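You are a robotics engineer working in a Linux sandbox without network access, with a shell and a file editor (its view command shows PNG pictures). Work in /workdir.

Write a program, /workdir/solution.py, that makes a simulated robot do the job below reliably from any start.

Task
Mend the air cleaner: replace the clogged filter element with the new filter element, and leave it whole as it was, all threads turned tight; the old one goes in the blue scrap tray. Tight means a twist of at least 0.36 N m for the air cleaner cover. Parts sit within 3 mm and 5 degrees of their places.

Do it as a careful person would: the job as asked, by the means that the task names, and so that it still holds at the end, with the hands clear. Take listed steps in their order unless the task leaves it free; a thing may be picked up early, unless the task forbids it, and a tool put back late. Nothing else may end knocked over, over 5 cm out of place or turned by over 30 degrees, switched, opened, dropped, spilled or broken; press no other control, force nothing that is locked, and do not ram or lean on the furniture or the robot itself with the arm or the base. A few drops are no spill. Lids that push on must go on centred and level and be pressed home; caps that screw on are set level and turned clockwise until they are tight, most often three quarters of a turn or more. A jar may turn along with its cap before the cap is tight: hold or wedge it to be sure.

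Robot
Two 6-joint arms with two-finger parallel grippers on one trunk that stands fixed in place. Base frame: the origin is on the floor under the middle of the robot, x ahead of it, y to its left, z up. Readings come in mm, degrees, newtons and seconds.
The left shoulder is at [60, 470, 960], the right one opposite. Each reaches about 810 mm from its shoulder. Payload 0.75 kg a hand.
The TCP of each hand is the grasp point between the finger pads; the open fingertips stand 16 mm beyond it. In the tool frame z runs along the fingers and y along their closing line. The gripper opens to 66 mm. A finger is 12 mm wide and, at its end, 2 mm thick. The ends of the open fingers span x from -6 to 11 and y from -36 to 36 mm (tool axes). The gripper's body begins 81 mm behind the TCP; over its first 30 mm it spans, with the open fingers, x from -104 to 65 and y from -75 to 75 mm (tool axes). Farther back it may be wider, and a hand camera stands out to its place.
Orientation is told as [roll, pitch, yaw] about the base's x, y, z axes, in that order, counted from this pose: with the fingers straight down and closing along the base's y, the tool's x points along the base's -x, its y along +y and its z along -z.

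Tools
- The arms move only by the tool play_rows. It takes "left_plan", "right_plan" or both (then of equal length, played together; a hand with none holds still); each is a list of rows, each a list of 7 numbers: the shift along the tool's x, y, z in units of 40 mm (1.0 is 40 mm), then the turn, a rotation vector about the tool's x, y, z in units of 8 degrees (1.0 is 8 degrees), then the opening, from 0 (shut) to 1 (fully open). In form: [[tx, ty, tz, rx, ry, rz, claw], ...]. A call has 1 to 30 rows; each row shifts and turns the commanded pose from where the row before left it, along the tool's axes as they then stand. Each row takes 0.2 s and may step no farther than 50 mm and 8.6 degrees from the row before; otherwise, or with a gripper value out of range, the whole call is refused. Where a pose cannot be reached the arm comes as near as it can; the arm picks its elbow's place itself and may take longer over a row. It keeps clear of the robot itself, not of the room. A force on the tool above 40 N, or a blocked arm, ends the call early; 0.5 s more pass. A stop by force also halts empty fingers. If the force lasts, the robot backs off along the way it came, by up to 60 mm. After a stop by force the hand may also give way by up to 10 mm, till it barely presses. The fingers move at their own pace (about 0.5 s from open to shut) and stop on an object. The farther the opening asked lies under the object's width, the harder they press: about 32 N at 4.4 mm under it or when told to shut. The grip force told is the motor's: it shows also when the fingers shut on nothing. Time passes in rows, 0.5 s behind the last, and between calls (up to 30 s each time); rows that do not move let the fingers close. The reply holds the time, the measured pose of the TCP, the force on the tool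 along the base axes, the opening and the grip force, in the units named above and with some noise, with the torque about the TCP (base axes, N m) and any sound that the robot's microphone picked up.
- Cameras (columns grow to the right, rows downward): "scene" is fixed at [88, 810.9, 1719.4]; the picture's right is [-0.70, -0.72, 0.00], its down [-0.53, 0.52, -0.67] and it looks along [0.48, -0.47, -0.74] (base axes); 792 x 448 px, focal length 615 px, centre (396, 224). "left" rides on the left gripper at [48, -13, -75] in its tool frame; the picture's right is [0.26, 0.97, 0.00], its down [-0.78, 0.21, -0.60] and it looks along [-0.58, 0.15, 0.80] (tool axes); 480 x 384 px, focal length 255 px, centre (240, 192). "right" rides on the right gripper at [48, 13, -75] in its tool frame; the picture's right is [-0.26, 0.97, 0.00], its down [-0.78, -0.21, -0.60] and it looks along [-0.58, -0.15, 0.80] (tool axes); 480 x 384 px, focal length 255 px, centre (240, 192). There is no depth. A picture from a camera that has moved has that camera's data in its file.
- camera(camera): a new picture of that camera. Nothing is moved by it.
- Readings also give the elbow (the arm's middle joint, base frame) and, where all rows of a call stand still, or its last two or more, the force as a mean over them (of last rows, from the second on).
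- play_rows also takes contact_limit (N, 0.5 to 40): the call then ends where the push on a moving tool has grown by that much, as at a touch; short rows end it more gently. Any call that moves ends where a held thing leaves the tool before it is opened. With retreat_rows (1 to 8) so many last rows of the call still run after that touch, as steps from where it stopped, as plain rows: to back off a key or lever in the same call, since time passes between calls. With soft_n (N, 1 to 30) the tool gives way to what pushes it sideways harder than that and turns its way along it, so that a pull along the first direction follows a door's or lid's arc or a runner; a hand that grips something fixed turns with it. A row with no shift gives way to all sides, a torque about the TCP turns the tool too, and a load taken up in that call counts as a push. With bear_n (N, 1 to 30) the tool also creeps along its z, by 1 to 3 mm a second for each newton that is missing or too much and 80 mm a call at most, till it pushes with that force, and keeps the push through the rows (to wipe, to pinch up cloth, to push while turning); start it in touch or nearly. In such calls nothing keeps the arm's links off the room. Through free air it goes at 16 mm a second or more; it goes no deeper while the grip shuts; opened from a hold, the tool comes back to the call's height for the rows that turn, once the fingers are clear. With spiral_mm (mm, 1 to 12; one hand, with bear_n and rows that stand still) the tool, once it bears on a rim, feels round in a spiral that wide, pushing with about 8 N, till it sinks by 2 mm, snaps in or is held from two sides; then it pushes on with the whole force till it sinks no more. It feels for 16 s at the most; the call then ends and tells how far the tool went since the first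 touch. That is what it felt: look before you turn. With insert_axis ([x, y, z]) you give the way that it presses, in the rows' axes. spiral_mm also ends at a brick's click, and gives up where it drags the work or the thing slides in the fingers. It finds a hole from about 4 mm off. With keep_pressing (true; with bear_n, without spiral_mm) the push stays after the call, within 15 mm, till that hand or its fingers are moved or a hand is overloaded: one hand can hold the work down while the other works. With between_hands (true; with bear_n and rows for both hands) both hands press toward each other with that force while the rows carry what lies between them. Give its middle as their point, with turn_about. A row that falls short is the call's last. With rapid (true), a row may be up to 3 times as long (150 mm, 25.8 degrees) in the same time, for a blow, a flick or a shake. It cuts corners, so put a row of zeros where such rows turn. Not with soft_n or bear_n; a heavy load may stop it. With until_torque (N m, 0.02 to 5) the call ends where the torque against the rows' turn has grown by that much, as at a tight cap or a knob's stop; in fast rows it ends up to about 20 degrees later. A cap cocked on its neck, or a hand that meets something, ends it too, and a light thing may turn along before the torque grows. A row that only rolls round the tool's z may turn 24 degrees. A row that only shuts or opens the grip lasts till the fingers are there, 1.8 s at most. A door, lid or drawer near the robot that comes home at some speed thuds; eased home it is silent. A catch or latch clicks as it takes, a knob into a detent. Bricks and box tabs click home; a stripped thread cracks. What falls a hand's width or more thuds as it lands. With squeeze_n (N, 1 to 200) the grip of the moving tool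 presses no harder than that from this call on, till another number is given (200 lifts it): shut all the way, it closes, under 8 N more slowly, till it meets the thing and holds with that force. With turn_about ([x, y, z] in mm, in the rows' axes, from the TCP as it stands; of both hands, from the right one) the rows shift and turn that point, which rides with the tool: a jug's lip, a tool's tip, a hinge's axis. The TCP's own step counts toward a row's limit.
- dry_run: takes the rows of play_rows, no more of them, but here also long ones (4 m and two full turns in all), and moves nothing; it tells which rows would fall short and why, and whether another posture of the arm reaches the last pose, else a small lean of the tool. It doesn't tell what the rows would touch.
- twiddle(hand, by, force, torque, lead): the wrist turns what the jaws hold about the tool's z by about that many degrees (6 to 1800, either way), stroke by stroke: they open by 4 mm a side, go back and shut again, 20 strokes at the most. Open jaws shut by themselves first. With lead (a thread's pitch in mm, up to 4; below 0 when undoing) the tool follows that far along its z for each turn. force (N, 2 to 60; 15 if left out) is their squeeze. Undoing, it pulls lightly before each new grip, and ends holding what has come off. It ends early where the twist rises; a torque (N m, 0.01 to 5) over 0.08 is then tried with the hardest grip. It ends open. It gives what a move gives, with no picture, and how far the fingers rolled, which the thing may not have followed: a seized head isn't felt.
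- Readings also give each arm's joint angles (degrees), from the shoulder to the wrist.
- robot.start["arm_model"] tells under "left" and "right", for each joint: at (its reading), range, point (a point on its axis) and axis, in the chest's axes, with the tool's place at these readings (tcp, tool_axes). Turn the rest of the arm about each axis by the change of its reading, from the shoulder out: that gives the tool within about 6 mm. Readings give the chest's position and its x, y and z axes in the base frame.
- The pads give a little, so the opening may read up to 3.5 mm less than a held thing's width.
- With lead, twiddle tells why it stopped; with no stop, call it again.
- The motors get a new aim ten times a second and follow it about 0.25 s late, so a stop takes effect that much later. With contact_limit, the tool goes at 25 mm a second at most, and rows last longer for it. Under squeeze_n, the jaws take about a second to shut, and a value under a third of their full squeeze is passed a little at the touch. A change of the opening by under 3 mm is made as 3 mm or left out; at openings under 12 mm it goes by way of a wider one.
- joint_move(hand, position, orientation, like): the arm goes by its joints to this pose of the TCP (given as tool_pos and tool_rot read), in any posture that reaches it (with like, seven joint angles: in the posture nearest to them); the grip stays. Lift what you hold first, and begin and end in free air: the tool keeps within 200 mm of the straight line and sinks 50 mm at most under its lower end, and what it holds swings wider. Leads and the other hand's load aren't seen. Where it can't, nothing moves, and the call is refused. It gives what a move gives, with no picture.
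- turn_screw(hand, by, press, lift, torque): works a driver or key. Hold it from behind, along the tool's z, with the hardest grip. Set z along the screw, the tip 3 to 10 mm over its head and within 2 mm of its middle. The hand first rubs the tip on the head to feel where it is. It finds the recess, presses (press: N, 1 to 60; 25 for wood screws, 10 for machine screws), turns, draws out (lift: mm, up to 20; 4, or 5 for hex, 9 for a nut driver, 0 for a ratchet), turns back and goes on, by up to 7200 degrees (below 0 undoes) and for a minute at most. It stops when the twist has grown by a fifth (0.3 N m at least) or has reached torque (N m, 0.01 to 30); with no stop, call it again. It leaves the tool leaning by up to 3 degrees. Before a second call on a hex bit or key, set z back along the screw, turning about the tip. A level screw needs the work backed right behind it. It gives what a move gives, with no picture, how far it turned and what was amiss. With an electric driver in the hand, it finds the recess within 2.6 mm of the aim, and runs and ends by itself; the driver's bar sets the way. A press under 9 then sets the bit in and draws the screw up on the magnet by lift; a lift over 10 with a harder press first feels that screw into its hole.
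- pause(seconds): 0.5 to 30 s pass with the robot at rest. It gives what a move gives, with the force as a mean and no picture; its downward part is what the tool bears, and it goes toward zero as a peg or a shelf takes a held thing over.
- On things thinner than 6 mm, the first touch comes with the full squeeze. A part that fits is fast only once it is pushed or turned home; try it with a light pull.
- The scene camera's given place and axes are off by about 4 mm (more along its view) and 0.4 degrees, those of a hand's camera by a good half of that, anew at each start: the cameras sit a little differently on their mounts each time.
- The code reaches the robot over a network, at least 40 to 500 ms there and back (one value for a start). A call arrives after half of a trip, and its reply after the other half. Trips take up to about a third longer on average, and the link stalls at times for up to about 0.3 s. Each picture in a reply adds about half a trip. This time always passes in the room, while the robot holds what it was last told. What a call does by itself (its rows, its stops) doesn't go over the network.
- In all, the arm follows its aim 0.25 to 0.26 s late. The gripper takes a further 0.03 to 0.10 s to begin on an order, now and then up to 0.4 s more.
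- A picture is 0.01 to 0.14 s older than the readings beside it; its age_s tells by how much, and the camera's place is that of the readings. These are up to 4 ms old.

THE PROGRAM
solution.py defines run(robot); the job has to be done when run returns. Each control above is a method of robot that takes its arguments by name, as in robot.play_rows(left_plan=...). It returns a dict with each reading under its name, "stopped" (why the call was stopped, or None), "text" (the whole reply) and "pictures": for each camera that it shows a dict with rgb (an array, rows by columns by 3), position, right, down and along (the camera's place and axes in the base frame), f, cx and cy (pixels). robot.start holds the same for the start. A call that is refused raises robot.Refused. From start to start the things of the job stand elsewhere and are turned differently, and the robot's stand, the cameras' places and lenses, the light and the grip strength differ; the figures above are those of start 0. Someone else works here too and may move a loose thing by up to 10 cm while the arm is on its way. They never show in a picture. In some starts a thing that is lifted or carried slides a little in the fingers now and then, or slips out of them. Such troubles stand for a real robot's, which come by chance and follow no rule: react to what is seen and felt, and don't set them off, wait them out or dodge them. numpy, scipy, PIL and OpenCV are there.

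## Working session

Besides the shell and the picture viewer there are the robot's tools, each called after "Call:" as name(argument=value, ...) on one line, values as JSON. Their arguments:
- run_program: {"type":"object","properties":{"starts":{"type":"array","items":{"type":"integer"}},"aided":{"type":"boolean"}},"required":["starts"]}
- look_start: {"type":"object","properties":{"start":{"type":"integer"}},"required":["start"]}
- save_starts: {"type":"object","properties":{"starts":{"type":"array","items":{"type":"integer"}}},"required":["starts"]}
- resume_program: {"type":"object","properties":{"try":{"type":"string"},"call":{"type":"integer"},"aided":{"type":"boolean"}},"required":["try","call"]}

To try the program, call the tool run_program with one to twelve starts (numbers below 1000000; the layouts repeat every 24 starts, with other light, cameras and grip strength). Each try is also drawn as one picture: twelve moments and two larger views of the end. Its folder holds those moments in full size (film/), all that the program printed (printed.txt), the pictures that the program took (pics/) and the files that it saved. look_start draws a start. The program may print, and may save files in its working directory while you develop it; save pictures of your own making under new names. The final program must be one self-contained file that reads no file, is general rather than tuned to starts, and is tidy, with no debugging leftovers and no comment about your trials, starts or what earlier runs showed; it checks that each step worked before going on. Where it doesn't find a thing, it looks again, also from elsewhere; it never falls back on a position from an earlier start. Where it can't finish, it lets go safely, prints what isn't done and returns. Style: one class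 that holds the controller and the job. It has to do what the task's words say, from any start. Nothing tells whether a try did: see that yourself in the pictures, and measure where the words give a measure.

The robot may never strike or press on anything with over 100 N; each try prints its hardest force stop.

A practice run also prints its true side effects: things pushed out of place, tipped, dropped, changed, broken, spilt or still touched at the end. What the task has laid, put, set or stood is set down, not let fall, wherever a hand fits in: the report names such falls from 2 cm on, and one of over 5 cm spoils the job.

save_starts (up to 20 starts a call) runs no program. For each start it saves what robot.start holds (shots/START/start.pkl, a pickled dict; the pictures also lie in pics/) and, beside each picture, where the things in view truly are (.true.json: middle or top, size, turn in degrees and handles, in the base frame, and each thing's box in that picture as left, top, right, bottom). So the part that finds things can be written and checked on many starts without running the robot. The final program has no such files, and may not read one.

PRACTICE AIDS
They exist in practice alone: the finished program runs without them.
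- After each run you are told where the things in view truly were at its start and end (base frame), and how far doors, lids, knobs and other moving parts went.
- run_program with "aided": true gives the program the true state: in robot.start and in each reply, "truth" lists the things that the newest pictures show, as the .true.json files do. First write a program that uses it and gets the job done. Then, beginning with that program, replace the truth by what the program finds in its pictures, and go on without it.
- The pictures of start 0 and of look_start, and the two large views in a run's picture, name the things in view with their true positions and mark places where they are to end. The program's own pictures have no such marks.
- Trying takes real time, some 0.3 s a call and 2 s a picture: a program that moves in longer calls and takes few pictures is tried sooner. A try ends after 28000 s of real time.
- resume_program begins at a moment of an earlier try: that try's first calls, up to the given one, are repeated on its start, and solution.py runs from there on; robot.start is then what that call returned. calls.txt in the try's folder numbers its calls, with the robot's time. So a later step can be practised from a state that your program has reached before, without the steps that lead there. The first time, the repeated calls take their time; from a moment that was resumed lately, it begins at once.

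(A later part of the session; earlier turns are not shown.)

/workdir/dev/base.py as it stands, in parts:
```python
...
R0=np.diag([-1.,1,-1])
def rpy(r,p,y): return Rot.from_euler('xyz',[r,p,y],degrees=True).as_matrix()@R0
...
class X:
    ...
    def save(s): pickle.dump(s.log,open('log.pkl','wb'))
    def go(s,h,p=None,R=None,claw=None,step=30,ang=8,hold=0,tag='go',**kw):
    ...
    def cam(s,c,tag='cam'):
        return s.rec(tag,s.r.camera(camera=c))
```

```bash
cd /workdir; cat > dev/mont.py <<'E'
import sys,glob,cv2,numpy as np,os
# mont.py out cols scale files...
out,cols,sc=sys.argv[1],int(sys.argv[2]),float(sys.argv[3])
ims=[]
for f in sys.argv[4:]:
    im=cv2.imread(f); 
    w,h=int(480*sc),int(384*sc)
    k=min(w/im.shape[1],h/im.shape[0])
    im=cv2.resize(im,None,fx=k,fy=k,interpolation=cv2.INTER_CUBIC if k>1 else cv2.INTER_AREA)
    c=np.zeros((h,w,3),np.uint8); c[:im.shape[0],:im.shape[1]]=im[:h,:w]
    cv2.putText(c,os.path.basename(f)[:-4],(5,15),0,.5,(0,255,255),1)
    ims.append(c)
while len(ims)%cols: ims.append(np.zeros_like(ims[0]))
cv2.imwrite(out,np.vstack([np.hstack(ims[i:i+cols]) for i in range(0,len(ims),cols)]),[cv2.IMWRITE_JPEG_QUALITY,92])
E
python3 dev/mont.py dev/a.jpg 3 1.1 runs/003_start1/pics/0{06,08,10,13,16,19,21,23,33}_left.png; cat runs/003_start1/pics/013_left.json; python3 -c "
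import pickle
L=pickle.load(open('runs/003_start1/log.pkl','rb'))
o=L[10][2]; print(o['text']); print(o['truth']); print({k:v for k,v in o['pictures']['left'].items() if k!='rgb'})"
```

```text
{"position": [317.9, 41.9, 1043.0], "right": [-0.2565, 0.9663, 0.022], "down": [0.7829, 0.1944, 0.591], "along": [0.5668, 0.1689, -0.8064], "f": 254.7, "cx": 240.0, "cy": 192.0, "age_s": 0.037}taken
[{'name': 'new filter element', 'centre': [288.0, -180.0, 771.0], 'size': [58.0, 58.0, 62.0], 'yaw': -71.0, 'tilt': 0, 'foot_top_z': [740.0, 802.0]}, {'name': 'air cleaner cover', 'centre': [370.0, 40.0, 900.0], 'size': [82.0, 82.0, 88.0], 'yaw': -90.0, 'tilt': 0, 'foot_top_z': [856.0, 944.0]}, {'name': 'intake scrap', 'top': [454.0, 310.0, 744.0], 'size': [144.0, 114.0], 'yaw': -120.0}, {'name': 'blue scrap tray', 'centre': [454.0, 310.0, 755.0], 'size': [150.0, 120.0, 30.0], 'yaw': -120.0, 'tilt': 0, 'foot_top_z': [740.0, 770.0]}]
{'position': array([ 317.9,   41.9, 1043. ]), 'right': array([-0.2565,  0.9663,  0.022 ]), 'down': array([0.7829, 0.1944, 0.591 ]), 'along': array([ 0.5668,  0.1689, -0.8064]), 'f': 254.7, 'cx': 240.0, 'cy': 192.0, 'age_s': 0.037}
```

View /workdir/dev/a.jpg

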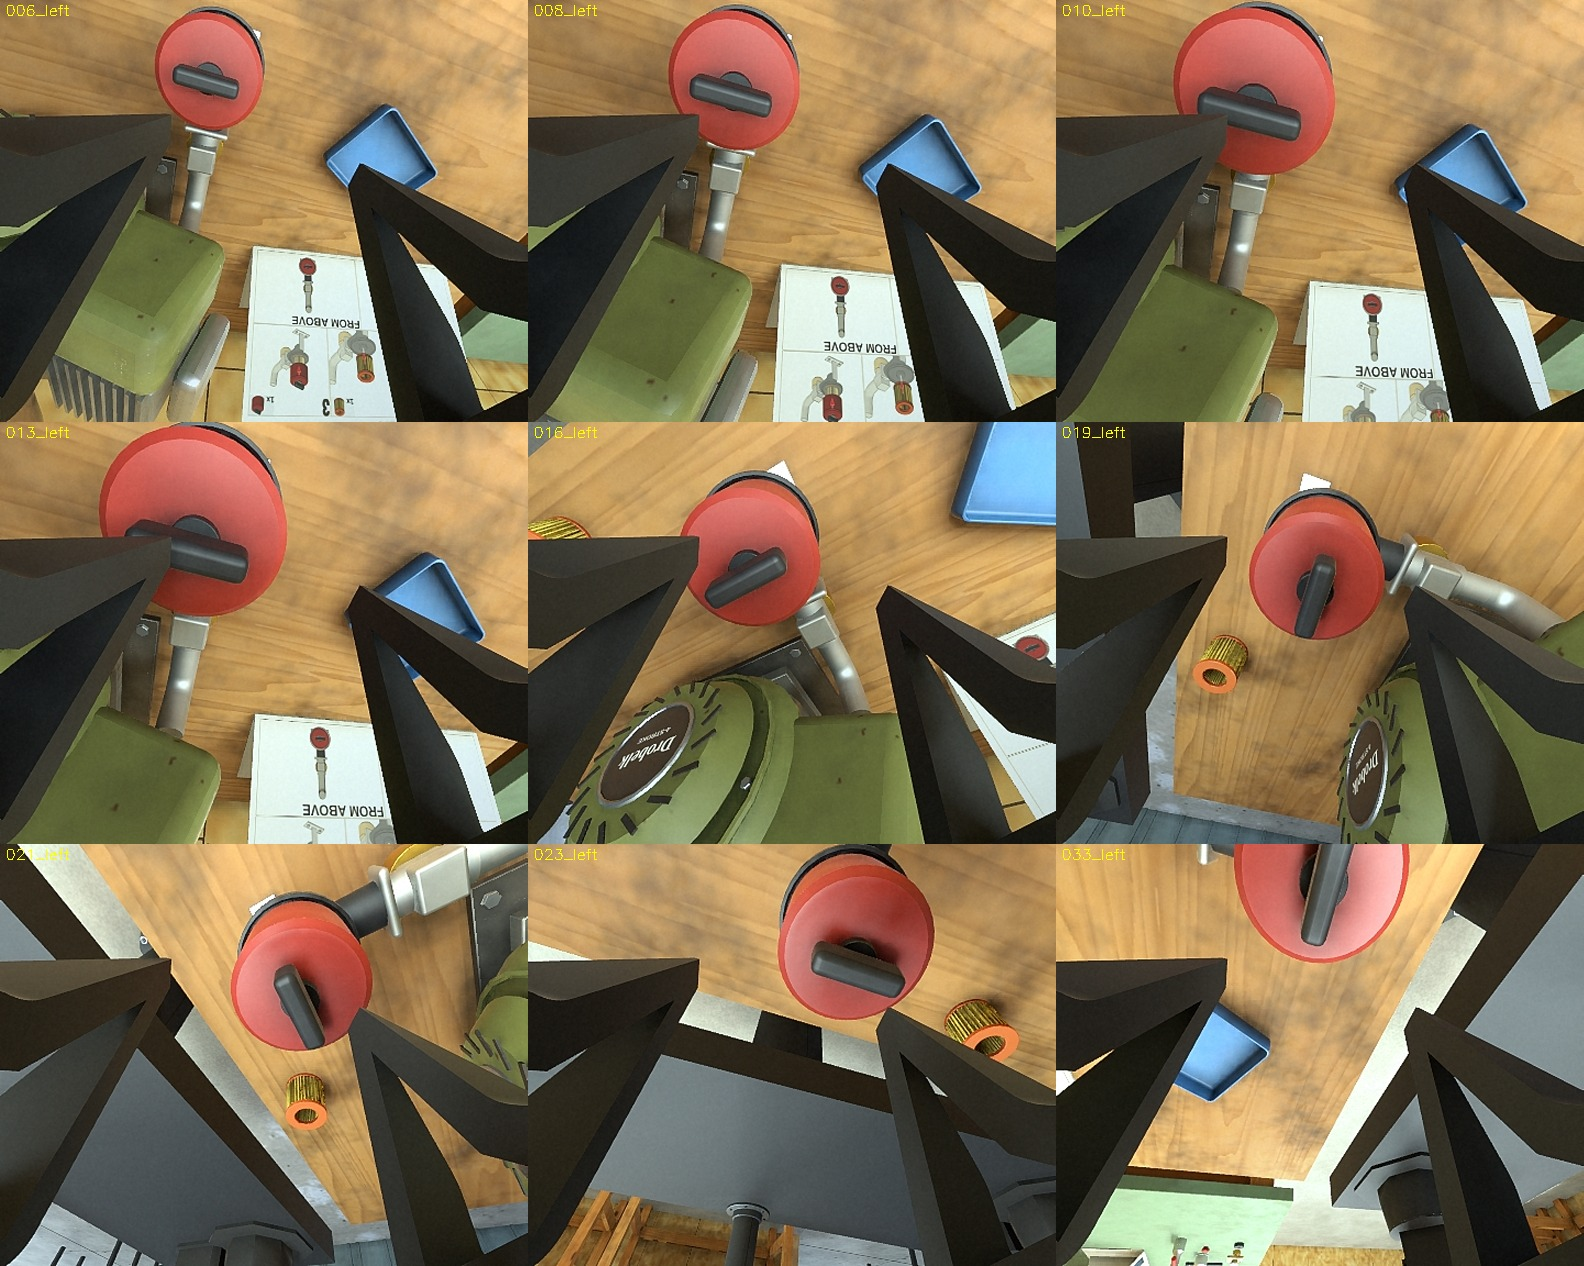

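```bash
cd /workdir; cat >> dev/base.py <<'E'
SH={'left':np.array([60,470,960.]),'right':np.array([60,-470,960.])}
def lean(h,p,ln,roll=0,side=0):
    """tool leaning outward by ln, rolled about its own z; roll 0 = joint 7 at zero"""
    d=np.array(p)-SH[h]; az=np.degrees(np.arctan2(d[1],d[0]))
    return Rot.from_euler('z',az,degrees=True).as_matrix()@Rot.from_euler('yx',[-ln,side],degrees=True).as_matrix()@Rot.from_euler('z',roll,degrees=True).as_matrix()@R0
def reach(h,p,R): return np.linalg.norm(np.array(p)-200*R[:,2]-SH[h])
E
cat dev/base.py > solution.py; cat >> solution.py <<'E'
def run(robot):
    x=X(robot)
    T={t['name']:t for t in robot.start['truth']}
    c=np.array(T['air cleaner cover']['centre']); e=np.array(T['new filter element']['centre']); t=np.array(T['blue scrap tray']['centre'])
    def v(h,p,ln,roll=0):
        R=lean(h,p,ln,roll)
        if reach(h,p,R)>598: print('skip',p,ln,reach(h,p,R)); return
        x.go(h,p,R,hold=2); x.cam(h)
    x.cam('right');x.cam('left')
    x.go('right',[280,-400,1100],rpy(0,0,0))
    h='left'
    C=lambda dx,dy,z:[c[0]+dx,c[1]+dy,z]
    for a in [(C(0,0,1020),0,0),(C(0,0,1000),0,0),(C(0,0,975),0,0),(C(0,0,975),0,-37),(C(0,0,975),0,-80),(C(0,0,975),0,-37),(C(0,0,975),0,20),(C(0,0,975),0,60),(C(0,0,975),0,100),(C(0,0,975),0,143),
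              (C(0,0,1000),0,100),(C(0,0,1000),0,53),(C(0,0,1000),0,0),(C(0,0,975),0,0),(C(0,0,1000),0,0),(C(0,0,1020),0,0),(C(0,0,1000),0,0),
              (C(-30,40,1000),0,0),(C(-60,80,980),0,0),(C(-60,90,930),10,0),(C(-60,90,900),25,0),(C(-70,100,880),40,0),(C(-60,150,900),0,0),(C(0,150,900),0,-30),(C(30,150,880),0,-40),
              ([t[0],t[1],900],0,20),([t[0],t[1],830],0,20),([t[0]-60,t[1],830],20,20),([t[0]-100,t[1]+100,860],0,0),([t[0]-100,t[1]+100,1000],0,0)]:
        v(h,*a)
    x.go('left',[300,400,1100],rpy(0,0,0))
    h='right'
    E=lambda dx,dy,z:[e[0]+dx,e[1]+dy,z]
    for a in [(E(0,0,1000),0,0),(E(0,0,900),0,0),(E(0,0,850),0,0),(E(0,0,830),0,-40),(E(0,0,850),15,0),(E(-20,-30,840),30,0),(E(-40,-50,820),45,0),(E(-40,-50,900),30,0),(E(0,0,1000),20,0),
              (C(-40,-70,1000),20,0),(C(-20,-35,1000),20,0),(C(0,0,1000),25,0),(C(0,0,975),25,0),(C(-20,-35,980),30,0),(C(-40,-70,960),40,0),(C(-50,-90,920),40,0),(C(-50,-90,900),20,0),(C(-50,-120,950),0,0)]:
        v(h,*a)
    x.cam('scene')
    x.save()
E
```

```text
(no output)
```

Call:
run_program(starts=[1], aided=true)

```text
start 1: the program ran to its end; ended at 100 s after 101 calls; force stops 0; side effects: none; picture: runs/004_start1/film.png
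truly, at the start (base frame, mm): new filter element middle [288.0, -180.0, 771.0], turned -71.0 degrees; air cleaner cover middle [370.0, 40.0, 900.0], turned -90.0 degrees; intake scrap top [454.0, 310.0, 744.0], turned -120.0 degrees; blue scrap tray middle [454.0, 310.0, 755.0], turned -120.0 degrees
truly, at the end (base frame, mm): new filter element middle [288.0, -180.0, 771.0], turned -71.0 degrees; air cleaner cover middle [370.0, 40.0, 900.0], turned -90.0 degrees; intake scrap top [454.0, 310.0, 744.0], turned -120.0 degrees; blue scrap tray middle [454.0, 310.0, 755.0], turned -120.0 degrees
4.3] T [-0.14, 0.12, -0.06] w 66.1 0.1 J [52.3, 5.1, 0.0, 158.8, 0.9, -29.4, -0.6] stop None []
79 go right t 81.7 cmd [ 248. -230.  900.] [  0.   -30.    51.93] got [ 247.3 -229.9  896.1] [ -0.2 -29.3  52.2] F [-0.2, 1.4, -6.6] T [0.14, -0.15, 0.07] w 66.1 0.1 J [52.2, -15.3, 0.0, 145.7, -0.7, 20.2, 0.6] stop None []
81 go right t 83.7 cmd [ 288. -180. 1000.] [  0.   -20.    51.83] got [ 287.1 -180.4 1001.1] [  0.  -19.9  51.9] F [-3.7, -4.3, -3.1] T [0.21, -0.1, -0.02] w 66.1 0.0 J [51.9, -9.3, 0.0, 114.2, 0.0, 55.3, -0.1] stop None []
83 go right t 86.1 cmd [ 330.  -30. 1000.] [ -0.   -20.    58.47] got [ 330.8  -30.1 1001.8] [  0.2 -19.7  58.6] F [-6.5, -8.8, -2.9] T [0.18, -0.2, -0.01] w 66.1 0.0 J [58.3, 18.5, 0.0, 78.4, 0.3, 63.5, -0.5] stop None []
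85 go right t 87.8 cmd [ 350.    5. 1000.] [  0.   -20.    58.59] got [ 352.1    4.3 1003.1] [  0.2 -19.6  58.5] F [-6.7, -10.8, -4.1] T [0.23, -0.1, -0.04] w 66.1 0.0 J [58.3, 27.2, 0.0, 64.3, 0.3, 68.9, -0.4] stop None []
87 go right t 89.4 cmd [ 370.   40. 1000.] [ -0.   -25.    58.71] got [ 371.    39.  1002.2] [ -0.1 -24.3  58.7] F [-6.2, -12.1, -3.1] T [-0.03, 0.08, 0.0] w 66.1 0.0 J [58.6, 33.2, 0.0, 55.7, 0.0, 66.8, -0.1] stop None []
89 go right t 90.8 cmd [370.  40. 975.] [ -0.   -25.    58.71] got [372.1  41.1 980.4] [ -0.1 -24.9  58.7] F [1.6, 2.0, 3.4] T [-0.2, 0.11, 0.0] w 66.1 0.2 J [58.6, 33.5, 0.0, 59.6, -0.1, 62.1, -0.1] stop None []
91 go right t 92.4 cmd [350.   5. 980.] [  0.   -30.    58.59] got [351.5   8.5 968.9] [  0.1 -28.2  58.7] F [6.1, 11.9, 0.0] T [-0.21, 0.08, 0.06] w 66.1 0.0 J [58.6, 23.3, 0.0, 79.6, 0.2, 49.0, -0.3] stop None []
93 go right t 94.1 cmd [330. -30. 960.] [  0.   -40.    58.47] got [332.1 -27.5 951.3] [ -0.2 -38.6  58.5] F [6.0, 8.4, -1.2] T [-0.18, 0.14, -0.02] w 66.1 0.0 J [58.5, 12.9, 0.0, 103.0, -0.6, 25.5, 0.5] stop None []
95 go right t 95.7 cmd [320. -50. 920.] [  0.   -40.    58.24] got [319.6 -46.6 914.1] [ -0.3 -38.7  58.6] F [5.0, 8.6, -2.4] T [-0.19, 0.11, 0.03] w 66.1 0.1 J [58.6, 12.7, 0.0, 111.6, -0.9, 17.0, 0.8] stop None []
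97 go right t 97.5 cmd [320. -50. 900.] [ -0.   -20.    58.24] got [318.6 -49.4 900. ] [  0.  -19.6  58.4] F [-5.3, -7.6, 0.2] T [0.12, -0.11, 0.0] w 66.1 0.0 J [58.4, 19.9, 0.0, 96.5, 0.0, 44.0, -0.1] stop None []
99 go right t 99.3 cmd [320. -80. 950.] [ 0.    0.   56.31] got [318.8 -78.8 951. ] [ 0.1  0.2 56.3] F [-5.0, -8.6, -2.3] T [0.2, -0.08, -0.03] w 66.1 0.0 J [56.5, 23.9, 0.0, 77.5, 0.2, 78.8, 0.1] stop None []
```

```bash
cd /workdir; cut -c1-150 runs/004_start1/printed.txt | head -42; cat > dev/sfm.py <<'E'
import sys,pickle,numpy as np,cv2
from scipy.spatial.transform import Rotation as Rot
from scipy.optimize import least_squares
from scipy.sparse import lil_matrix, coo_matrix
import scipy.sparse as sp, scipy.sparse.linalg as spl
np.set_printoptions(precision=2, suppress=True, linewidth=200)
def views(run):
    L=pickle.load(open(run+'/log.pkl','rb')); V=[]; last=None
    for i,(tag,h,o,cmd) in enumerate(L):
        if 'left_tool_pos' in o: last=o
        for c,p in o.get('pictures',{}).items():
            if c!='scene' and last is not None:
                V.append(dict(cam=c,rgb=p['rgb'],p=np.array(p['position'],float),R=Rot.from_matrix(np.array([p['right'],p['down'],p['along']]).T).as_matrix(),f=p['f'],J=np.array(last[c+'_joint angles']),o=last,i=i))
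    return V
def sfm(V):
    sift=cv2.SIFT_create(contrastThreshold=0.008)
    for v in V:
        g=cv2.cvtColor(v['rgb'],cv2.COLOR_RGB2GRAY)
        S=[w['rgb'].astype(np.float32) for w in V if w['cam']==v['cam']]
        mx=np.percentile(np.array(S).max(3),90,axis=0)
        m=cv2.erode((mx>110).astype(np.uint8),np.ones((13,13)))
        g2=cv2.resize(g,None,fx=2,fy=2,interpolation=cv2.INTER_CUBIC)
        k,d=sift.detectAndCompute(g2,cv2.resize(m,None,fx=2,fy=2,interpolation=0))
        v['uv']=(np.array([q.pt for q in k])-0.25+0.5)/2; v['d']=np.sqrt(d/d.sum(1,keepdims=True)).astype(np.float32)
        v['n']=(v['uv']-[240,192])/v['f']
    par={}
    def find(a):
        while par.setdefault(a,a)!=a: a=par[a]
        return a
    for i,a in enumerate(V):
        for j in range(i):
            b=V[j]
            D=a['d']@b['d'].T
            idx=D.argmax(1); best=D[np.arange(len(D)),idx]; mut=D.argmax(0)[idx]==np.arange(len(D))
            D[np.arange(len(D)),idx]=0; sec=D.max(1)
            ok=mut&(np.sqrt(np.maximum(2-2*best,0))<0.8*np.sqrt(2-2*sec))
            ia=np.nonzero(ok)[0]; ib=idx[ia]
            if len(ia)<20: continue
            E,m=cv2.findEssentialMat(a['n'][ia],b['n'][ib],np.eye(3),cv2.RANSAC,0.999,0.7/255)
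            if m is None or m.sum()<20: continue
            for p,q in zip(ia[m.ravel()>0],ib[m.ravel()>0]): par[find((i,p))]=find((j,q))
    tr={}
    for k in list(par): tr.setdefault(find(k),[]).append(k)
    tr=[t for t in tr.values() if len(t)>=3 and len({a for a,b in t})==len(t)]
    X=[];obs=[]
    for t in tr:
        A=np.zeros((3,3));B=np.zeros(3);ds=[]
        for i,k in t:
            d=V[i]['R']@np.append(V[i]['n'][k],1);d/=np.linalg.norm(d);M=np.eye(3)-np.outer(d,d);A+=M;B+=M@V[i]['p'];ds.append(d)
        ds=np.array(ds)
        if (ds@ds.T).min()>np.cos(np.radians(8)): continue
        x=np.linalg.solve(A,B)
        if min((x-V[i]['p'])@V[i]['R'][:,2] for i,k in t)<60 or x[2]<650 or np.linalg.norm(x[:2])>1300: continue
        obs+=[(i,len(X),*V[i]['n'][k]) for i,k in t]; X.append(x)
    obs=np.array(obs);X=np.array(X)
    ci=obs[:,0].astype(int);pi=obs[:,1].astype(int);n=obs[:,2:]
    P=np.array([v['p'] for v in V]);R=np.array([v['R'] for v in V]);P0=P.copy();R00=R.copy()
    nc=len(V);npt=len(X)
    for it,s in enumerate([20]*4+[8]*4+[3]*4+[1.5]*4+[.6]*10):
        q=np.einsum('nji,nj->ni',R[ci],X[pi]-P[ci]); z=np.maximum(q[:,2],20)
        r=(q[:,:2]/z[:,None]-n)*255; e=np.linalg.norm(r,axis=1); w=1/np.sqrt(1+(e/s)**2)/.4
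        if s<1: w*=e<3
        Jq=np.zeros((len(q),2,3));Jq[:,0,0]=Jq[:,1,1]=1/z;Jq[:,:,2]=-q[:,:2]/z[:,None]**2;Jq*=255*w[:,None,None]
        JX=np.einsum('nij,nkj->nik',Jq,R[ci])
        K=np.zeros((len(q),3,3));K[:,0,1]=-q[:,2];K[:,0,2]=q[:,1];K[:,1,0]=q[:,2];K[:,1,2]=-q[:,0];K[:,2,0]=-q[:,1];K[:,2,1]=q[:,0]
        Jc=np.concatenate([-JX,Jq@K,JX],2)
        cols=np.concatenate([ci[:,None]*6+np.arange(6),nc*6+pi[:,None]*3+np.arange(3)],1)
        J=coo_matrix((Jc.ravel(),(np.repeat(np.arange(2*len(q)),9),np.repeat(cols,2,0).ravel())),shape=(2*len(q),nc*6+npt*3)).tocsr()
        H=(J.T@J).tocsc(); g=J.T@(r*w[:,None]).ravel()
        dg=np.concatenate([np.tile([1/15**2]*3+[1/.1**2]*3,nc),np.full(npt*3,1e-4)])
        pr=np.concatenate([np.concatenate([P-P0,Rot.from_matrix(np.transpose(R00,(0,2,1))@R).as_rotvec()],1).ravel(),np.zeros(npt*3)])
        d=spl.spsolve(H+sp.diags(dg).tocsc(),-(g+dg*pr))
        dc=d[:nc*6].reshape(-1,6);P+=dc[:,:3];R=R@Rot.from_rotvec(dc[:,3:]).as_matrix();X+=d[nc*6:].reshape(-1,3)
    print('pts',npt,'obs',len(e),'median',np.median(e),'inl',(e<1.5).mean())
    good=np.bincount(pi,e<1,npt)>=3
    for i,v in enumerate(V):
        v['P']=P[i];v['Q']=R[i];v['nobs']=int(((ci==i)&(e<1)).sum())
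        for k in('d','uv','n'): del v[k]
    return X[good],(ci,n,r,e)
if __name__=='__main__':
    V=views(sys.argv[1]); X,res=sfm(V)
    pickle.dump((V,X,res),open(sys.argv[1]+'/sfm.pkl','wb'))
    for v in V: print(v['i'],v['cam'],v['nobs'],v['p'],v['P']-v['p'],np.degrees(Rot.from_matrix(v['Q']@v['R'].T).as_rotvec()))
E
time python3 dev/sfm.py runs/004_start1
```

```text
3 go right t 3.1 cmd [ 280. -400. 1100.] [0. 0. 0.] got [ 281.5 -399.5 1098.5] [ 0.6  0.1 -0.2] F [6.4, 2.0, 3.2] T [0.01, -0.21, -0.02] w 66.1 0.0 J 
4 go left t 5.6 cmd [ 370.   40. 1020.] [  0.     0.   -54.21] got [ 370.4   41.6 1021.6] [  0.2   0.3 -53.9] F [-10.3, 13.2, -5.8] T [-0.17, -0.05, 0
6 go left t 7.0 cmd [ 370.   40. 1000.] [  0.     0.   -54.21] got [371.4  39.8 989.1] [  0.2   1.4 -54.2] F [12.3, -17.4, 4.4] T [0.18, 0.09, 0.03] w
8 go left t 8.4 cmd [370.  40. 975.] [  0.     0.   -54.21] got [371.6  39.5 964.2] [  0.2   1.3 -54.2] F [11.7, -15.7, 2.5] T [0.2, 0.1, 0.03] w 66.1
10 go left t 10.6 cmd [370.  40. 975.] [  0.     0.   -91.21] got [371.3  39.7 964. ] [ -0.6   1.  -91.1] F [11.5, -16.6, 2.7] T [0.15, 0.12, 0.02] w 
12 go left t 13.1 cmd [370.  40. 975.] [   0.      0.   -134.21] got [371.   40.2 964.2] [  -1.1    0.3 -133.9] F [8.7, -12.3, 1.6] T [0.11, 0.06, 0.0
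14 go left t 15.5 cmd [370.  40. 975.] [  0.     0.   -91.21] got [370.5  40.7 966.8] [ -0.7   1.1 -91.6] F [-1.3, 1.5, -2.5] T [-0.01, -0.06, 0.01] w
16 go left t 18.3 cmd [370.  40. 975.] [  0.     0.   -34.21] got [371.2  39.9 964.2] [  0.4   0.8 -34.5] F [10.8, -14.9, 3.7] T [0.17, 0.12, -0.03] w
18 go left t 20.5 cmd [370.  40. 975.] [0.   0.   5.79] got [370.2  40.4 966.8] [1.  0.6 5.4] F [-2.8, 4.7, -4.7] T [-0.12, -0.16, -0.02] w 66.1 0.1 J
20 go left t 23.0 cmd [370.  40. 975.] [ 0.    0.   45.79] got [369.8  40.5 967.3] [ 1.2 -0.1 45.3] F [1.4, -2.2, -3.1] T [0.04, -0.08, -0.01] w 66.1 
22 go left t 25.4 cmd [370.  40. 975.] [ 0.    0.   88.79] got [370.3  40.8 967.7] [ 0.6 -1.  88.9] F [-1.3, -0.3, -1.9] T [-0.09, 0.03, -0.03] w 66.1
24 go left t 27.8 cmd [ 370.   40. 1000.] [ 0.    0.   45.79] got [369.8  41.5 997.3] [ 0.5 -0.2 46. ] F [-7.6, 10.6, -4.0] T [-0.19, -0.03, 0.03] w 6
26 go left t 30.2 cmd [ 370.   40. 1000.] [ 0.    0.   -1.21] got [ 370.4   40.6 1001.7] [ 0.3 -0.  -0.8] F [-9.3, 12.7, -6.4] T [-0.18, -0.09, 0.01] 
28 go left t 33.0 cmd [ 370.   40. 1000.] [  0.     0.   -54.21] got [ 370.1   40.7 1000.7] [  0.2   0.4 -53.8] F [-9.6, 12.2, -5.2] T [-0.22, -0.08, 
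30 go left t 34.4 cmd [370.  40. 975.] [  0.     0.   -54.21] got [370.8  39.8 964. ] [  0.2   1.3 -54.1] F [11.8, -15.1, 2.4] T [0.18, 0.06, 0.02] w 
32 go left t 35.8 cmd [ 370.   40. 1000.] [  0.     0.   -54.21] got [370.3  40.3 995.1] [  0.2   0.5 -54.1] F [-6.5, 10.4, -4.9] T [-0.11, -0.15, 0.0
34 go left t 37.2 cmd [ 370.   40. 1020.] [  0.     0.   -54.21] got [ 369.8   40.8 1020. ] [  0.2   0.1 -54.1] F [-8.5, 12.1, -5.4] T [-0.09, -0.16, 
36 go left t 38.7 cmd [ 370.   40. 1000.] [  0.     0.   -54.21] got [370.8  39.5 988.5] [  0.2   1.3 -54.1] F [12.1, -18.1, 4.4] T [0.2, 0.05, 0.01] 
38 go left t 40.3 cmd [ 340.   80. 1000.] [  0.     0.   -54.32] got [340.4  79.7 989.8] [  0.2   1.1 -54.1] F [8.0, -11.4, 2.1] T [0.16, 0.02, 0.03] 
40 go left t 41.9 cmd [310. 120. 980.] [  0.     0.   -54.46] got [309.6 120.  974.1] [  0.1   0.9 -54.2] F [7.2, -10.1, 1.8] T [0.22, 0.04, -0.03] w 
42 go left t 43.5 cmd [310. 130. 930.] [  0.   -10.   -53.67] got [309.5 131.4 926.3] [  0.3  -9.2 -53.9] F [5.2, -7.8, -0.6] T [0.17, 0.13, 0.03] w 6
44 go left t 45.2 cmd [310. 130. 900.] [ -0.   -25.   -53.67] got [309.3 129.8 895.9] [  0.1 -24.2 -53.9] F [5.5, -7.8, -2.0] T [0.2, 0.07, -0.03] w 6
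46 go left t 46.8 cmd [300. 140. 880.] [  0.   -40.   -53.97] got [301.6 140.7 876.8] [  0.1 -39.5 -53.8] F [4.4, -6.8, -3.6] T [0.19, 0.09, -0.03] w 
48 go left t 49.2 cmd [310. 190. 900.] [  0.     0.   -48.24] got [306.2 189.5 901.6] [ -0.5  -0.4 -48.4] F [-5.1, 6.1, -1.4] T [-0.16, -0.08, 0.06] w
50 go left t 51.0 cmd [370. 190. 900.] [  0.     0.   -72.09] got [367.6 191.1 900.8] [ -0.1  -0.2 -72.1] F [-6.5, 6.1, -1.4] T [-0.09, -0.13, -0.01] 
52 go left t 52.6 cmd [400. 190. 880.] [  0.     0.   -79.47] got [396.4 191.  879.8] [ -0.3   0.  -79.6] F [-6.4, 4.2, 0.6] T [0.17, 0.13, -0.05] w 6
54 go left t 55.8 cmd [454. 310. 900.] [ 0.   0.  -2.1] got [451.9 310.3 889.5] [ 0.1  1.3 -2.4] F [5.6, -2.4, -3.3] T [0.14, 0.17, -0.04] w 66.1 0.1 
56 go left t 57.6 cmd [454. 310. 830.] [ 0.   0.  -2.1] got [457.1 308.2 833.6] [-0.6 -0.5 -2.2] F [1.5, -0.7, 3.9] T [0.14, 0.17, -0.08] w 66.1 0.1 J
58 go left t 59.4 cmd [394. 310. 830.] [ -7.1  -18.75  -4.42] got [395.8 310.7 826.4] [ -7.4 -18.1  -4. ] F [8.7, -3.5, -4.0] T [0.11, 0.16, -0.06] w 
60 go left t 61.4 cmd [354. 410. 860.] [  0.     0.   -11.53] got [348.9 409.  853.6] [ -0.9   1.1 -11.3] F [0.3, 0.1, -5.6] T [-0.09, -0.18, 0.04] w 
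62 go left t 63.7 cmd [ 354.  410. 1000.] [  0.     0.   -11.53] got [351.5 408.7 992.5] [ -0.9   1.1 -11.6] F [-0.1, 0.1, -5.8] T [-0.13, -0.16, 0.02
64 go left t 65.3 cmd [ 300.  400. 1100.] [0. 0. 0.] got [ 299.6  400.3 1092.6] [-0.3  1.   0.1] F [0.2, 0.9, -4.3] T [-0.11, -0.09, -0.04] w 66.1 0.1
65 go right t 68.2 cmd [ 288. -180. 1000.] [ 0.    0.   51.83] got [ 284.  -182.7 1000. ] [ 0.4  0.  51.8] F [-3.4, -5.3, -0.8] T [-0.17, 0.18, -0.01]
67 go right t 70.2 cmd [ 288. -180.  900.] [ 0.    0.   51.83] got [ 288.  -177.7  905.3] [ 0.3 -0.8 51.9] F [0.8, 0.9, 4.0] T [-0.14, 0.21, 0.01] w 6
69 go right t 71.8 cmd [ 288. -180.  850.] [ 0.    0.   51.83] got [ 288.4 -177.2  855.6] [ 0.3 -0.9 52. ] F [-0.4, 0.8, 3.6] T [-0.17, 0.15, -0.03] w
71 go right t 74.1 cmd [ 288. -180.  830.] [ 0.    0.   11.83] got [ 288.9 -176.5  833.9] [ 0.6 -0.4 11.9] F [0.6, 2.0, 1.8] T [-0.03, 0.03, -0.02] w 
73 go right t 76.5 cmd [ 288. -180.  850.] [ -0.   -15.    51.83] got [ 287.4 -178.   846.3] [  0.1 -14.6  51.7] F [5.4, 6.9, -2.9] T [-0.13, 0.14, -0
75 go right t 78.1 cmd [ 268. -210.  840.] [  0.   -30.    51.34] got [ 267.4 -207.1  838.2] [  0.2 -29.9  51.6] F [3.8, 5.8, -5.2] T [-0.16, 0.14, 0.
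77 go right t 79.8 cmd [ 248. -230.  820.] [  0.   -45.    51.93] got [ 251.7 -224.6  825. ] [ -0.2 -45.5  52. ] F [1.4, 1.7, 4.3] T [-0.14, 0.12, -0.
79 go right t 81.7 cmd [ 248. -230.  900.] [  0.   -30.    51.93] got [ 247.3 -229.9  896.1] [ -0.2 -29.3  52.2] F [-0.2, 1.4, -6.6] T [0.14, -0.15, 0
81 go right t 83.7 cmd [ 288. -180. 1000.] [  0.   -20.    51.83] got [ 287.1 -180.4 1001.1] [  0.  -19.9  51.9] F [-3.7, -4.3, -3.1] T [0.21, -0.1, -
83 go right t 86.1 cmd [ 330.  -30. 1000.] [ -0.   -20.    58.47] got [ 330.8  -30.1 1001.8] [  0.2 -19.7  58.6] F [-6.5, -8.8, -2.9] T [0.18, -0.2, -
pts 2818 obs 14675 median 0.24621665656879357 inl 0.9363543441226576
4 left 322 [ 332.    72.1 1096.6] [-1.18  3.16  1.63] [1.21 0.76 1.56]
6 left 305 [ 334.1   69.6 1064.8] [-0.07  2.55  2.28] [1.18 0.79 1.7 ]
8 left 275 [ 334.3   69.8 1039.6] [0.64 1.74 2.66] [1.15 0.75 1.79]
10 left 154 [ 360.4   86.3 1039.4] [-1.91  1.61  2.79] [1.1  0.94 1.78]
12 left 7 [ 395.8   82.1 1039.3] [-8.43  1.32  3.89] [1.63 0.38 2.1 ]
14 left 157 [ 359.9   87.3 1042.2] [-1.99  1.27  2.57] [1.08 0.94 1.83]
16 left 194 [ 325.1   55.4 1039.6] [1.89 3.02 2.2 ] [1.23 0.69 1.81]
18 left 434 [ 324.7   22.  1041.5] [3.1  5.82 1.78] [1.45 0.71 1.8 ]
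20 left 506 [ 346.2   -3.3 1041.5] [1.88 8.56 0.8 ] [1.6  0.83 1.79]
22 left 92 [ 382.7   -8.8 1041.5] [-2.05 11.33  0.63] [1.53 0.84 1.76]
24 left 601 [ 345.7   -2.7 1071.5] [0.9  9.65 0.58] [1.6  0.82 1.68]
26 left 412 [ 322.3   28.  1076.1] [1.86 6.17 1.27] [1.43 0.68 1.67]
28 left 309 [ 331.8   71.2 1075.5] [-0.4   2.48  2.23] [1.22 0.76 1.67]
30 left 275 [ 333.2   69.8 1039.6] [0.83 1.9  2.54] [1.16 0.75 1.8 ]
32 left 322 [ 332.2   70.9 1070.3] [-0.28  2.48  2.21] [1.2  0.77 1.7 ]
34 left 311 [ 331.4   71.9 1095. ] [-1.03  2.75  1.39] [1.22 0.76 1.61]
36 left 321 [ 333.6   69.3 1064.5] [-0.51  2.62  1.86] [1.18 0.73 1.7 ]
38 left 390 [ 302.9  109.5 1065.4] [0.14 1.79 0.64] [1.16 0.78 1.87]
40 left 324 [ 272.1  150.6 1049.2] [ 0.79  0.36 -0.46] [1.15 0.78 2.08]
42 left 196 [264.1 171.4 992.5] [ 2.35 -0.39 -1.64] [0.93 0.89 2.26]
44 left 81 [255.  182.3 944.5] [ 4.42 -1.38 -2.34] [0.76 1.27 2.27]
46 left 25 [241.2 201.4 904.1] [ 4.52 -1.29 -0.67] [0.95 1.53 1.2 ]
48 left 121 [265.1 217.7 976. ] [ 1.32 -3.47 -0.99] [0.16 1.61 1.77]
50 left 123 [341.  232.8 975.8] [ 0.08 -2.97  1.24] [0.5  1.22 2.2 ]
52 left 94 [375.6 235.7 954.4] [-0.68 -4.08  2.61] [0.42 1.28 2.28]
54 left 136 [405.3 299.3 965.5] [ 1.58 -2.95  2.06] [-0.46  1.3   2.23]
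56 left 90 [408.5 298.  907.9] [ 4.02 -4.2   3.76] [-0.29  1.39  2.43]
58 left 187 [326.5 312.6 883.3] [ 6.02 -4.66 -0.34] [-0.69  1.57  2.48]
60 left 73 [301.3 407.  929.4] [ 4.05 -8.43 -1.24] [-0.98  1.46  2.52]
62 left 296 [ 303.9  406.8 1068.4] [-0.77 -5.3  -3.51] [-1.23  1.45  1.97]
65 right 407 [ 244.4 -211.5 1074.9] [-5.16  0.69 -3.22] [-1.26 -0.86 -2.51]
67 right 262 [ 248.  -207.2  979.7] [-2.06 -0.81 -1.75] [-1.27 -0.91 -2.74]
69 right 194 [ 248.1 -206.8  929.7] [-0.02 -1.4  -0.36] [-1.34 -0.91 -2.85]
71 right 47 [ 239.  -173.8  908.5] [ 3.62 -3.32 -0.88] [-1.61 -0.97 -2.93]
73 right 206 [ 236.7 -220.1  906.8] [ 1.14 -2.12  0.2 ] [-1.02 -0.52 -2.86]
75 right 264 [ 208.4 -259.9  879. ] [ 2.05 -1.4   0.34] [-0.69 -0.18 -2.7 ]
77 right 165 [ 187.6 -284.   843.5] [ 5.23 -3.17  0.79] [-0.65 -0.13 -3.36]
79 right 322 [ 188.6 -282.5  938.1] [ 0.57 -0.48 -1.91] [-0.73 -0.25 -2.61]
81 right 387 [ 233.6 -227.  1055.2] [-4.43  0.62 -3.14] [-0.78 -0.32 -2.46]
83 right 535 [ 283.3  -82.3 1056.2] [-5.02 -1.55 -2.71] [-1.07 -0.37 -2.4 ]
85 right 548 [ 304.5  -47.8 1057.6] [-4.78 -2.15 -2.2 ] [-1.07 -0.36 -2.25]
87 right 567 [ 321.1  -16.7 1050.7] [-4.64 -2.72 -1.79] [-0.98 -0.24 -2.18]
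89 right 514 [ 322.1  -15.  1028.3] [-3.84 -3.33 -1.56] [-0.97 -0.22 -2.22]
91 right 476 [ 300.   -50.3 1012.6] [-3.06 -2.9  -1.81] [-0.89 -0.13 -2.33]
93 right 341 [276.5 -91.1 980.1] [-1.57 -3.16 -1.26] [-0.77  0.1  -2.34]
95 right 256 [ 264.5 -110.4  942.7] [-0.65 -3.69 -0.89] [-0.78  0.   -2.45]
97 right 259 [ 270.8 -101.4  954.6] [-1.01 -2.84 -1.22] [-1.13 -0.44 -2.65]
99 right 257 [ 281.8 -110.  1026.3] [-3.71 -1.31 -2.55] [-1.37 -0.96 -2.54]
real	5m18.496s
user	7m12.325s
sys	0m19.156s
```

```bash
cd /workdir; cat > dev/fitk.py <<'E'
import pickle,numpy as np,sys
from scipy.spatial.transform import Rotation as Rot
from scipy.optimize import least_squares
np.set_printoptions(precision=2, suppress=True, linewidth=200)
V,X,res=pickle.load(open(sys.argv[1]+'/sfm.pkl','rb'))
st=pickle.load(open('shots/%s/start.pkl'%sys.argv[1].split('start')[1].strip('/'),'rb'))
AM=st['arm_model']
R0=np.diag([-1.,1,-1])
def fk(h,J):
    m=AM[h]; R=np.eye(3); t=np.zeros(3); pts=[];ax=[]
    for k in range(7):
        a=np.array(m['axis'][k]); p=np.array(m['point'][k])+[0,0,960]
        if k==2: continue
        a=a/np.linalg.norm(a); pts.append(R@p+t); ax.append(R@a)
        Q=Rot.from_rotvec(a*np.radians(J[k]-m['at'][k])).as_matrix()
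        t=R@(p-Q@p)+t; R=R@Q
    return np.array(pts),np.array(ax),R@(np.array(m['tcp'])+[0,0,960])+t,R@np.array(m['tool_axes']).T
V=[v for v in V if v['nobs']>80]
for v in V:
    v['pts'],v['ax'],v['tcp'],v['TR']=fk(v['cam'],v['J'])
    v['dfk']=v['tcp']-v['o'][v['cam']+'_tool_pos']
    P=v['pts']; g=np.array([0,0,-1.])
    cm=[((P[1]+P[2])/2,.8,1),((P[2]+P[4])/2,.9,2),(P[4]+(v['tcp']-P[4])*.45,.9,4)]
    v['tau']=np.array([sum(m*np.cross(c-P[k],g)@v['ax'][k] for c,m,j in cm if j>=k)*9.81e-3 for k in range(6)])
print('fk err',np.abs([v['dfk'] for v in V]).max(0))
def model(x,v,flex):
    y=x[7:25] if v['cam']=='left' else x[25:43]
    dq=np.radians(y[:6]+flex*y[12:18]*v['tau'])
    R=np.eye(3);t=np.zeros(3)
    for p,a,d in zip(v['pts'],v['ax'],dq):
        Q=Rot.from_rotvec(a*d).as_matrix(); t=R@(p-Q@p)+t; R=R@Q
    P=R@(v['p']+v['R']@y[6:9])+t; Q=R@v['R']@Rot.from_rotvec(np.radians(y[9:12])).as_matrix()
    return P,Q
def tw(x,P): 
    c=np.array([370,40,900]); return (1+x[6]/100)*(P-c)@Rot.from_rotvec(np.radians(x[3:6])).as_matrix().T+c+x[:3]
for flex in (0,1):
    def f(x):
        r=[]
        G=Rot.from_rotvec(np.radians(x[3:6])).as_matrix()
        for v in V:
            P,Q=model(x,v,flex)
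            r+=[*(tw(x,v['P'])-P)/.3,*np.degrees(Rot.from_matrix(G@v['Q']@Q.T).as_rotvec())/.07]
        return np.concatenate([r,x/np.array([20]*3+[5]*3+[5]+([2]*6+[2]*3+[.25]*3+[1]*6)*2)])
    s=least_squares(f,np.zeros(43),loss='soft_l1'); x=s.x
    r=f(x)[:len(V)*6].reshape(-1,6)*([.3]*3+[.07]*3)
    print('flex',flex,'rms',r.std(0)); print(x[:7]);print(x[7:25].reshape(3,6));print(x[25:].reshape(3,6))
for v,q in zip(V,r): print(v['i'],q,v['tau'][[1,2,4]])
Xw=tw(x,X); t=Xw[(np.abs(Xw[:,2]-740)<12)&(Xw[:,0]>260)]
for i in range(5):
    A=np.c_[t[:,:2]-[370,40],np.ones(len(t))];c=np.linalg.lstsq(A,t[:,2],rcond=None)[0];e=A@c-t[:,2];t=t[np.abs(e)<2*e.std()]
print('table',np.degrees(c[:2]),c[2],len(t),e.std())
G=Rot.from_rotvec(np.radians(x[3:6])).as_matrix()
V,_,_=pickle.load(open(sys.argv[1]+'/sfm.pkl','rb'))
for v in V: v['P']=tw(x,v['P']); v['Q']=G@v['Q']
pickle.dump((V,Xw),open(sys.argv[1]+'/sfm2.pkl','wb'))
E
time python3 dev/fitk.py runs/004_start1
```

```text
fk err [0.47 0.74 0.82]
flex 0 rms [0.45 0.36 0.25 0.13 0.11 0.14]
[-1.54  6.35  0.01  0.82  2.    0.67  1.56]
[[-1.09  0.03 -0.27  1.1   3.75  1.42]
 [-0.28  4.2   0.49 -0.24 -0.05 -0.05]
 [-0.   -0.    0.    0.   -0.    0.  ]]
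[[ 0.41 -0.26  0.34  0.78  0.95  1.99]
 [-5.34  3.28  2.98 -0.01 -0.18 -0.05]
 [ 0.    0.    0.    0.    0.    0.  ]]
flex 1 rms [0.41 0.31 0.24 0.13 0.12 0.14]
[-1.57  6.52  0.2   0.86  1.97  0.65  1.44]
[[-1.07 -0.03 -0.62  1.07  3.74  1.41]
 [-0.25  4.3   0.43 -0.24 -0.05 -0.04]
 [ 0.    0.01  0.1  -0.   -0.21 -0.  ]]
[[ 0.38 -0.14  0.08  0.77  0.88  1.99]
 [-4.92  3.19  2.97 -0.01 -0.17 -0.05]
 [ 0.   -0.01  0.06 -0.09  0.09  0.  ]]
4 [-0.06 -0.01 -0.04  0.03 -0.   -0.02] [ 9.01  3.86 -0.01]
6 [ 0.01  0.06 -0.04 -0.01  0.02  0.01] [ 9.06  3.92 -0.02]
8 [-0.12 -0.2  -0.05 -0.03 -0.03 -0.  ] [ 9.05  3.95 -0.02]
10 [ 0.2   0.27  0.12 -0.04  0.02 -0.02] [ 9.04  3.95 -0.02]
14 [ 0.27 -0.12 -0.03 -0.06  0.01  0.04] [ 9.01  3.95 -0.02]
16 [-0.11  0.05 -0.25 -0.01 -0.04  0.01] [ 9.02  3.96 -0.01]
18 [ 0.09 -0.22  0.08  0.04  0.02  0.03] [ 9.01  3.95 -0.02]
20 [-0.03 -0.52 -0.08  0.04  0.07  0.02] [ 9.01  3.95 -0.02]
22 [-0.93  0.58  0.4  -0.09 -0.08 -0.02] [ 9.    3.95 -0.02]
24 [ 0.18 -0.06  0.33  0.05  0.06  0.  ] [ 8.96  3.93 -0.01]
26 [ 0.17 -0.11  0.07  0.07 -0.   -0.  ] [ 8.98  3.93 -0.  ]
28 [ 0.02 -0.2   0.21  0.04 -0.01 -0.01] [ 8.98  3.92 -0.01]
30 [ 0.03 -0.03 -0.15 -0.02 -0.03 -0.  ] [ 9.03  3.95 -0.02]
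32 [-0.03 -0.09  0.09  0.02 -0.01  0.01] [ 8.99  3.93 -0.01]
34 [ 0.07 -0.38 -0.29  0.04 -0.01  0.02] [ 8.99  3.87 -0.  ]
36 [-0.54  0.17 -0.44 -0.01 -0.03 -0.  ] [ 9.06  3.93 -0.02]
38 [ 0.03  0.35 -0.05 -0.03  0.    0.  ] [ 7.95  3.95 -0.02]
40 [-0.01  0.17  0.23 -0.03  0.02  0.05] [ 6.88  3.89 -0.01]
42 [-0.12  0.42 -0.49 -0.06 -0.02  0.01] [6.22 3.77 0.13]
44 [ 0.18 -0.32 -0.19 -0.05  0.2  -0.06] [5.61 3.57 0.32]
48 [-1.91 -0.7  -0.11 -0.77  0.69 -0.48] [5.84 3.49 0.  ]
50 [ 0.07  0.67  0.19  0.    0.03 -0.06] [6.7  3.59 0.  ]
52 [-0.22 -0.01  0.4   0.07 -0.    0.  ] [ 7.21  3.55 -0.  ]
54 [-0.23  0.53 -0.66  0.   -0.09  0.  ] [ 6.96  3.55 -0.02]
56 [0.03 0.1  0.23 0.16 0.05 0.05] [7.17 3.25 0.01]
58 [ 0.29 -0.02  0.23 -0.07  0.2  -0.02] [5.24 2.82 0.26]
62 [ 0.74  0.66  0.07  0.01  0.   -0.01] [ 4.07  3.83 -0.02]
65 [ 0.1   0.04 -0.07  0.03  0.02 -0.03] [ 5.41  3.9  -0.  ]
67 [-0.   -0.   -0.37  0.02  0.02 -0.04] [5.75 3.51 0.01]
69 [ 0.23  0.09  0.05 -0.04  0.09 -0.04] [5.98 3.17 0.01]
73 [ 0.39 -0.19  0.29  0.03  0.15 -0.  ] [5.3  3.06 0.2 ]
75 [-0.23  0.71  0.26  0.09  0.14  0.07] [4.06 2.64 0.39]
77 [ 0.69 -0.44  0.02 -0.08  0.05 -0.77] [3.52 1.67 0.57]
79 [ 0.52  0.34 -0.21  0.04 -0.04  0.05] [2.95 3.42 0.39]
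81 [ 0.23  0.25 -0.13  0.11 -0.01  0.01] [4.33 4.11 0.27]
83 [-0.52 -0.04  0.02 -0.02 -0.04 -0.04] [7.48 4.21 0.27]
85 [-0.11 -0.18  0.09 -0.03 -0.03  0.04] [8.34 4.24 0.27]
87 [-0.14 -0.14  0.05 -0.02 -0.04  0.03] [8.92 4.3  0.33]
89 [-0.12 -0.36 -0.08 -0.02 -0.03  0.04] [8.95 4.3  0.33]
91 [ 0.03 -0.04 -0.11  0.02 -0.03  0.02] [7.99 4.25 0.37]
93 [ 0.14 -0.02  0.25 -0.   -0.03  0.  ] [6.77 4.07 0.5 ]
95 [-0.49 -0.23  0.13 -0.   -0.07 -0.  ] [6.46 3.78 0.5 ]
97 [-0.17 -0.03 -0.04 -0.08 -0.02 -0.02] [7.24 3.83 0.27]
99 [-0.25  0.12 -0.52 -0.03 -0.01 -0.05] [ 7.69  3.89 -0.  ]
table [0.13 0.29] 742.4123315598955 855 1.1702882790295974
real	0m9.696s
user	0m14.084s
sys	0m0.088s
```

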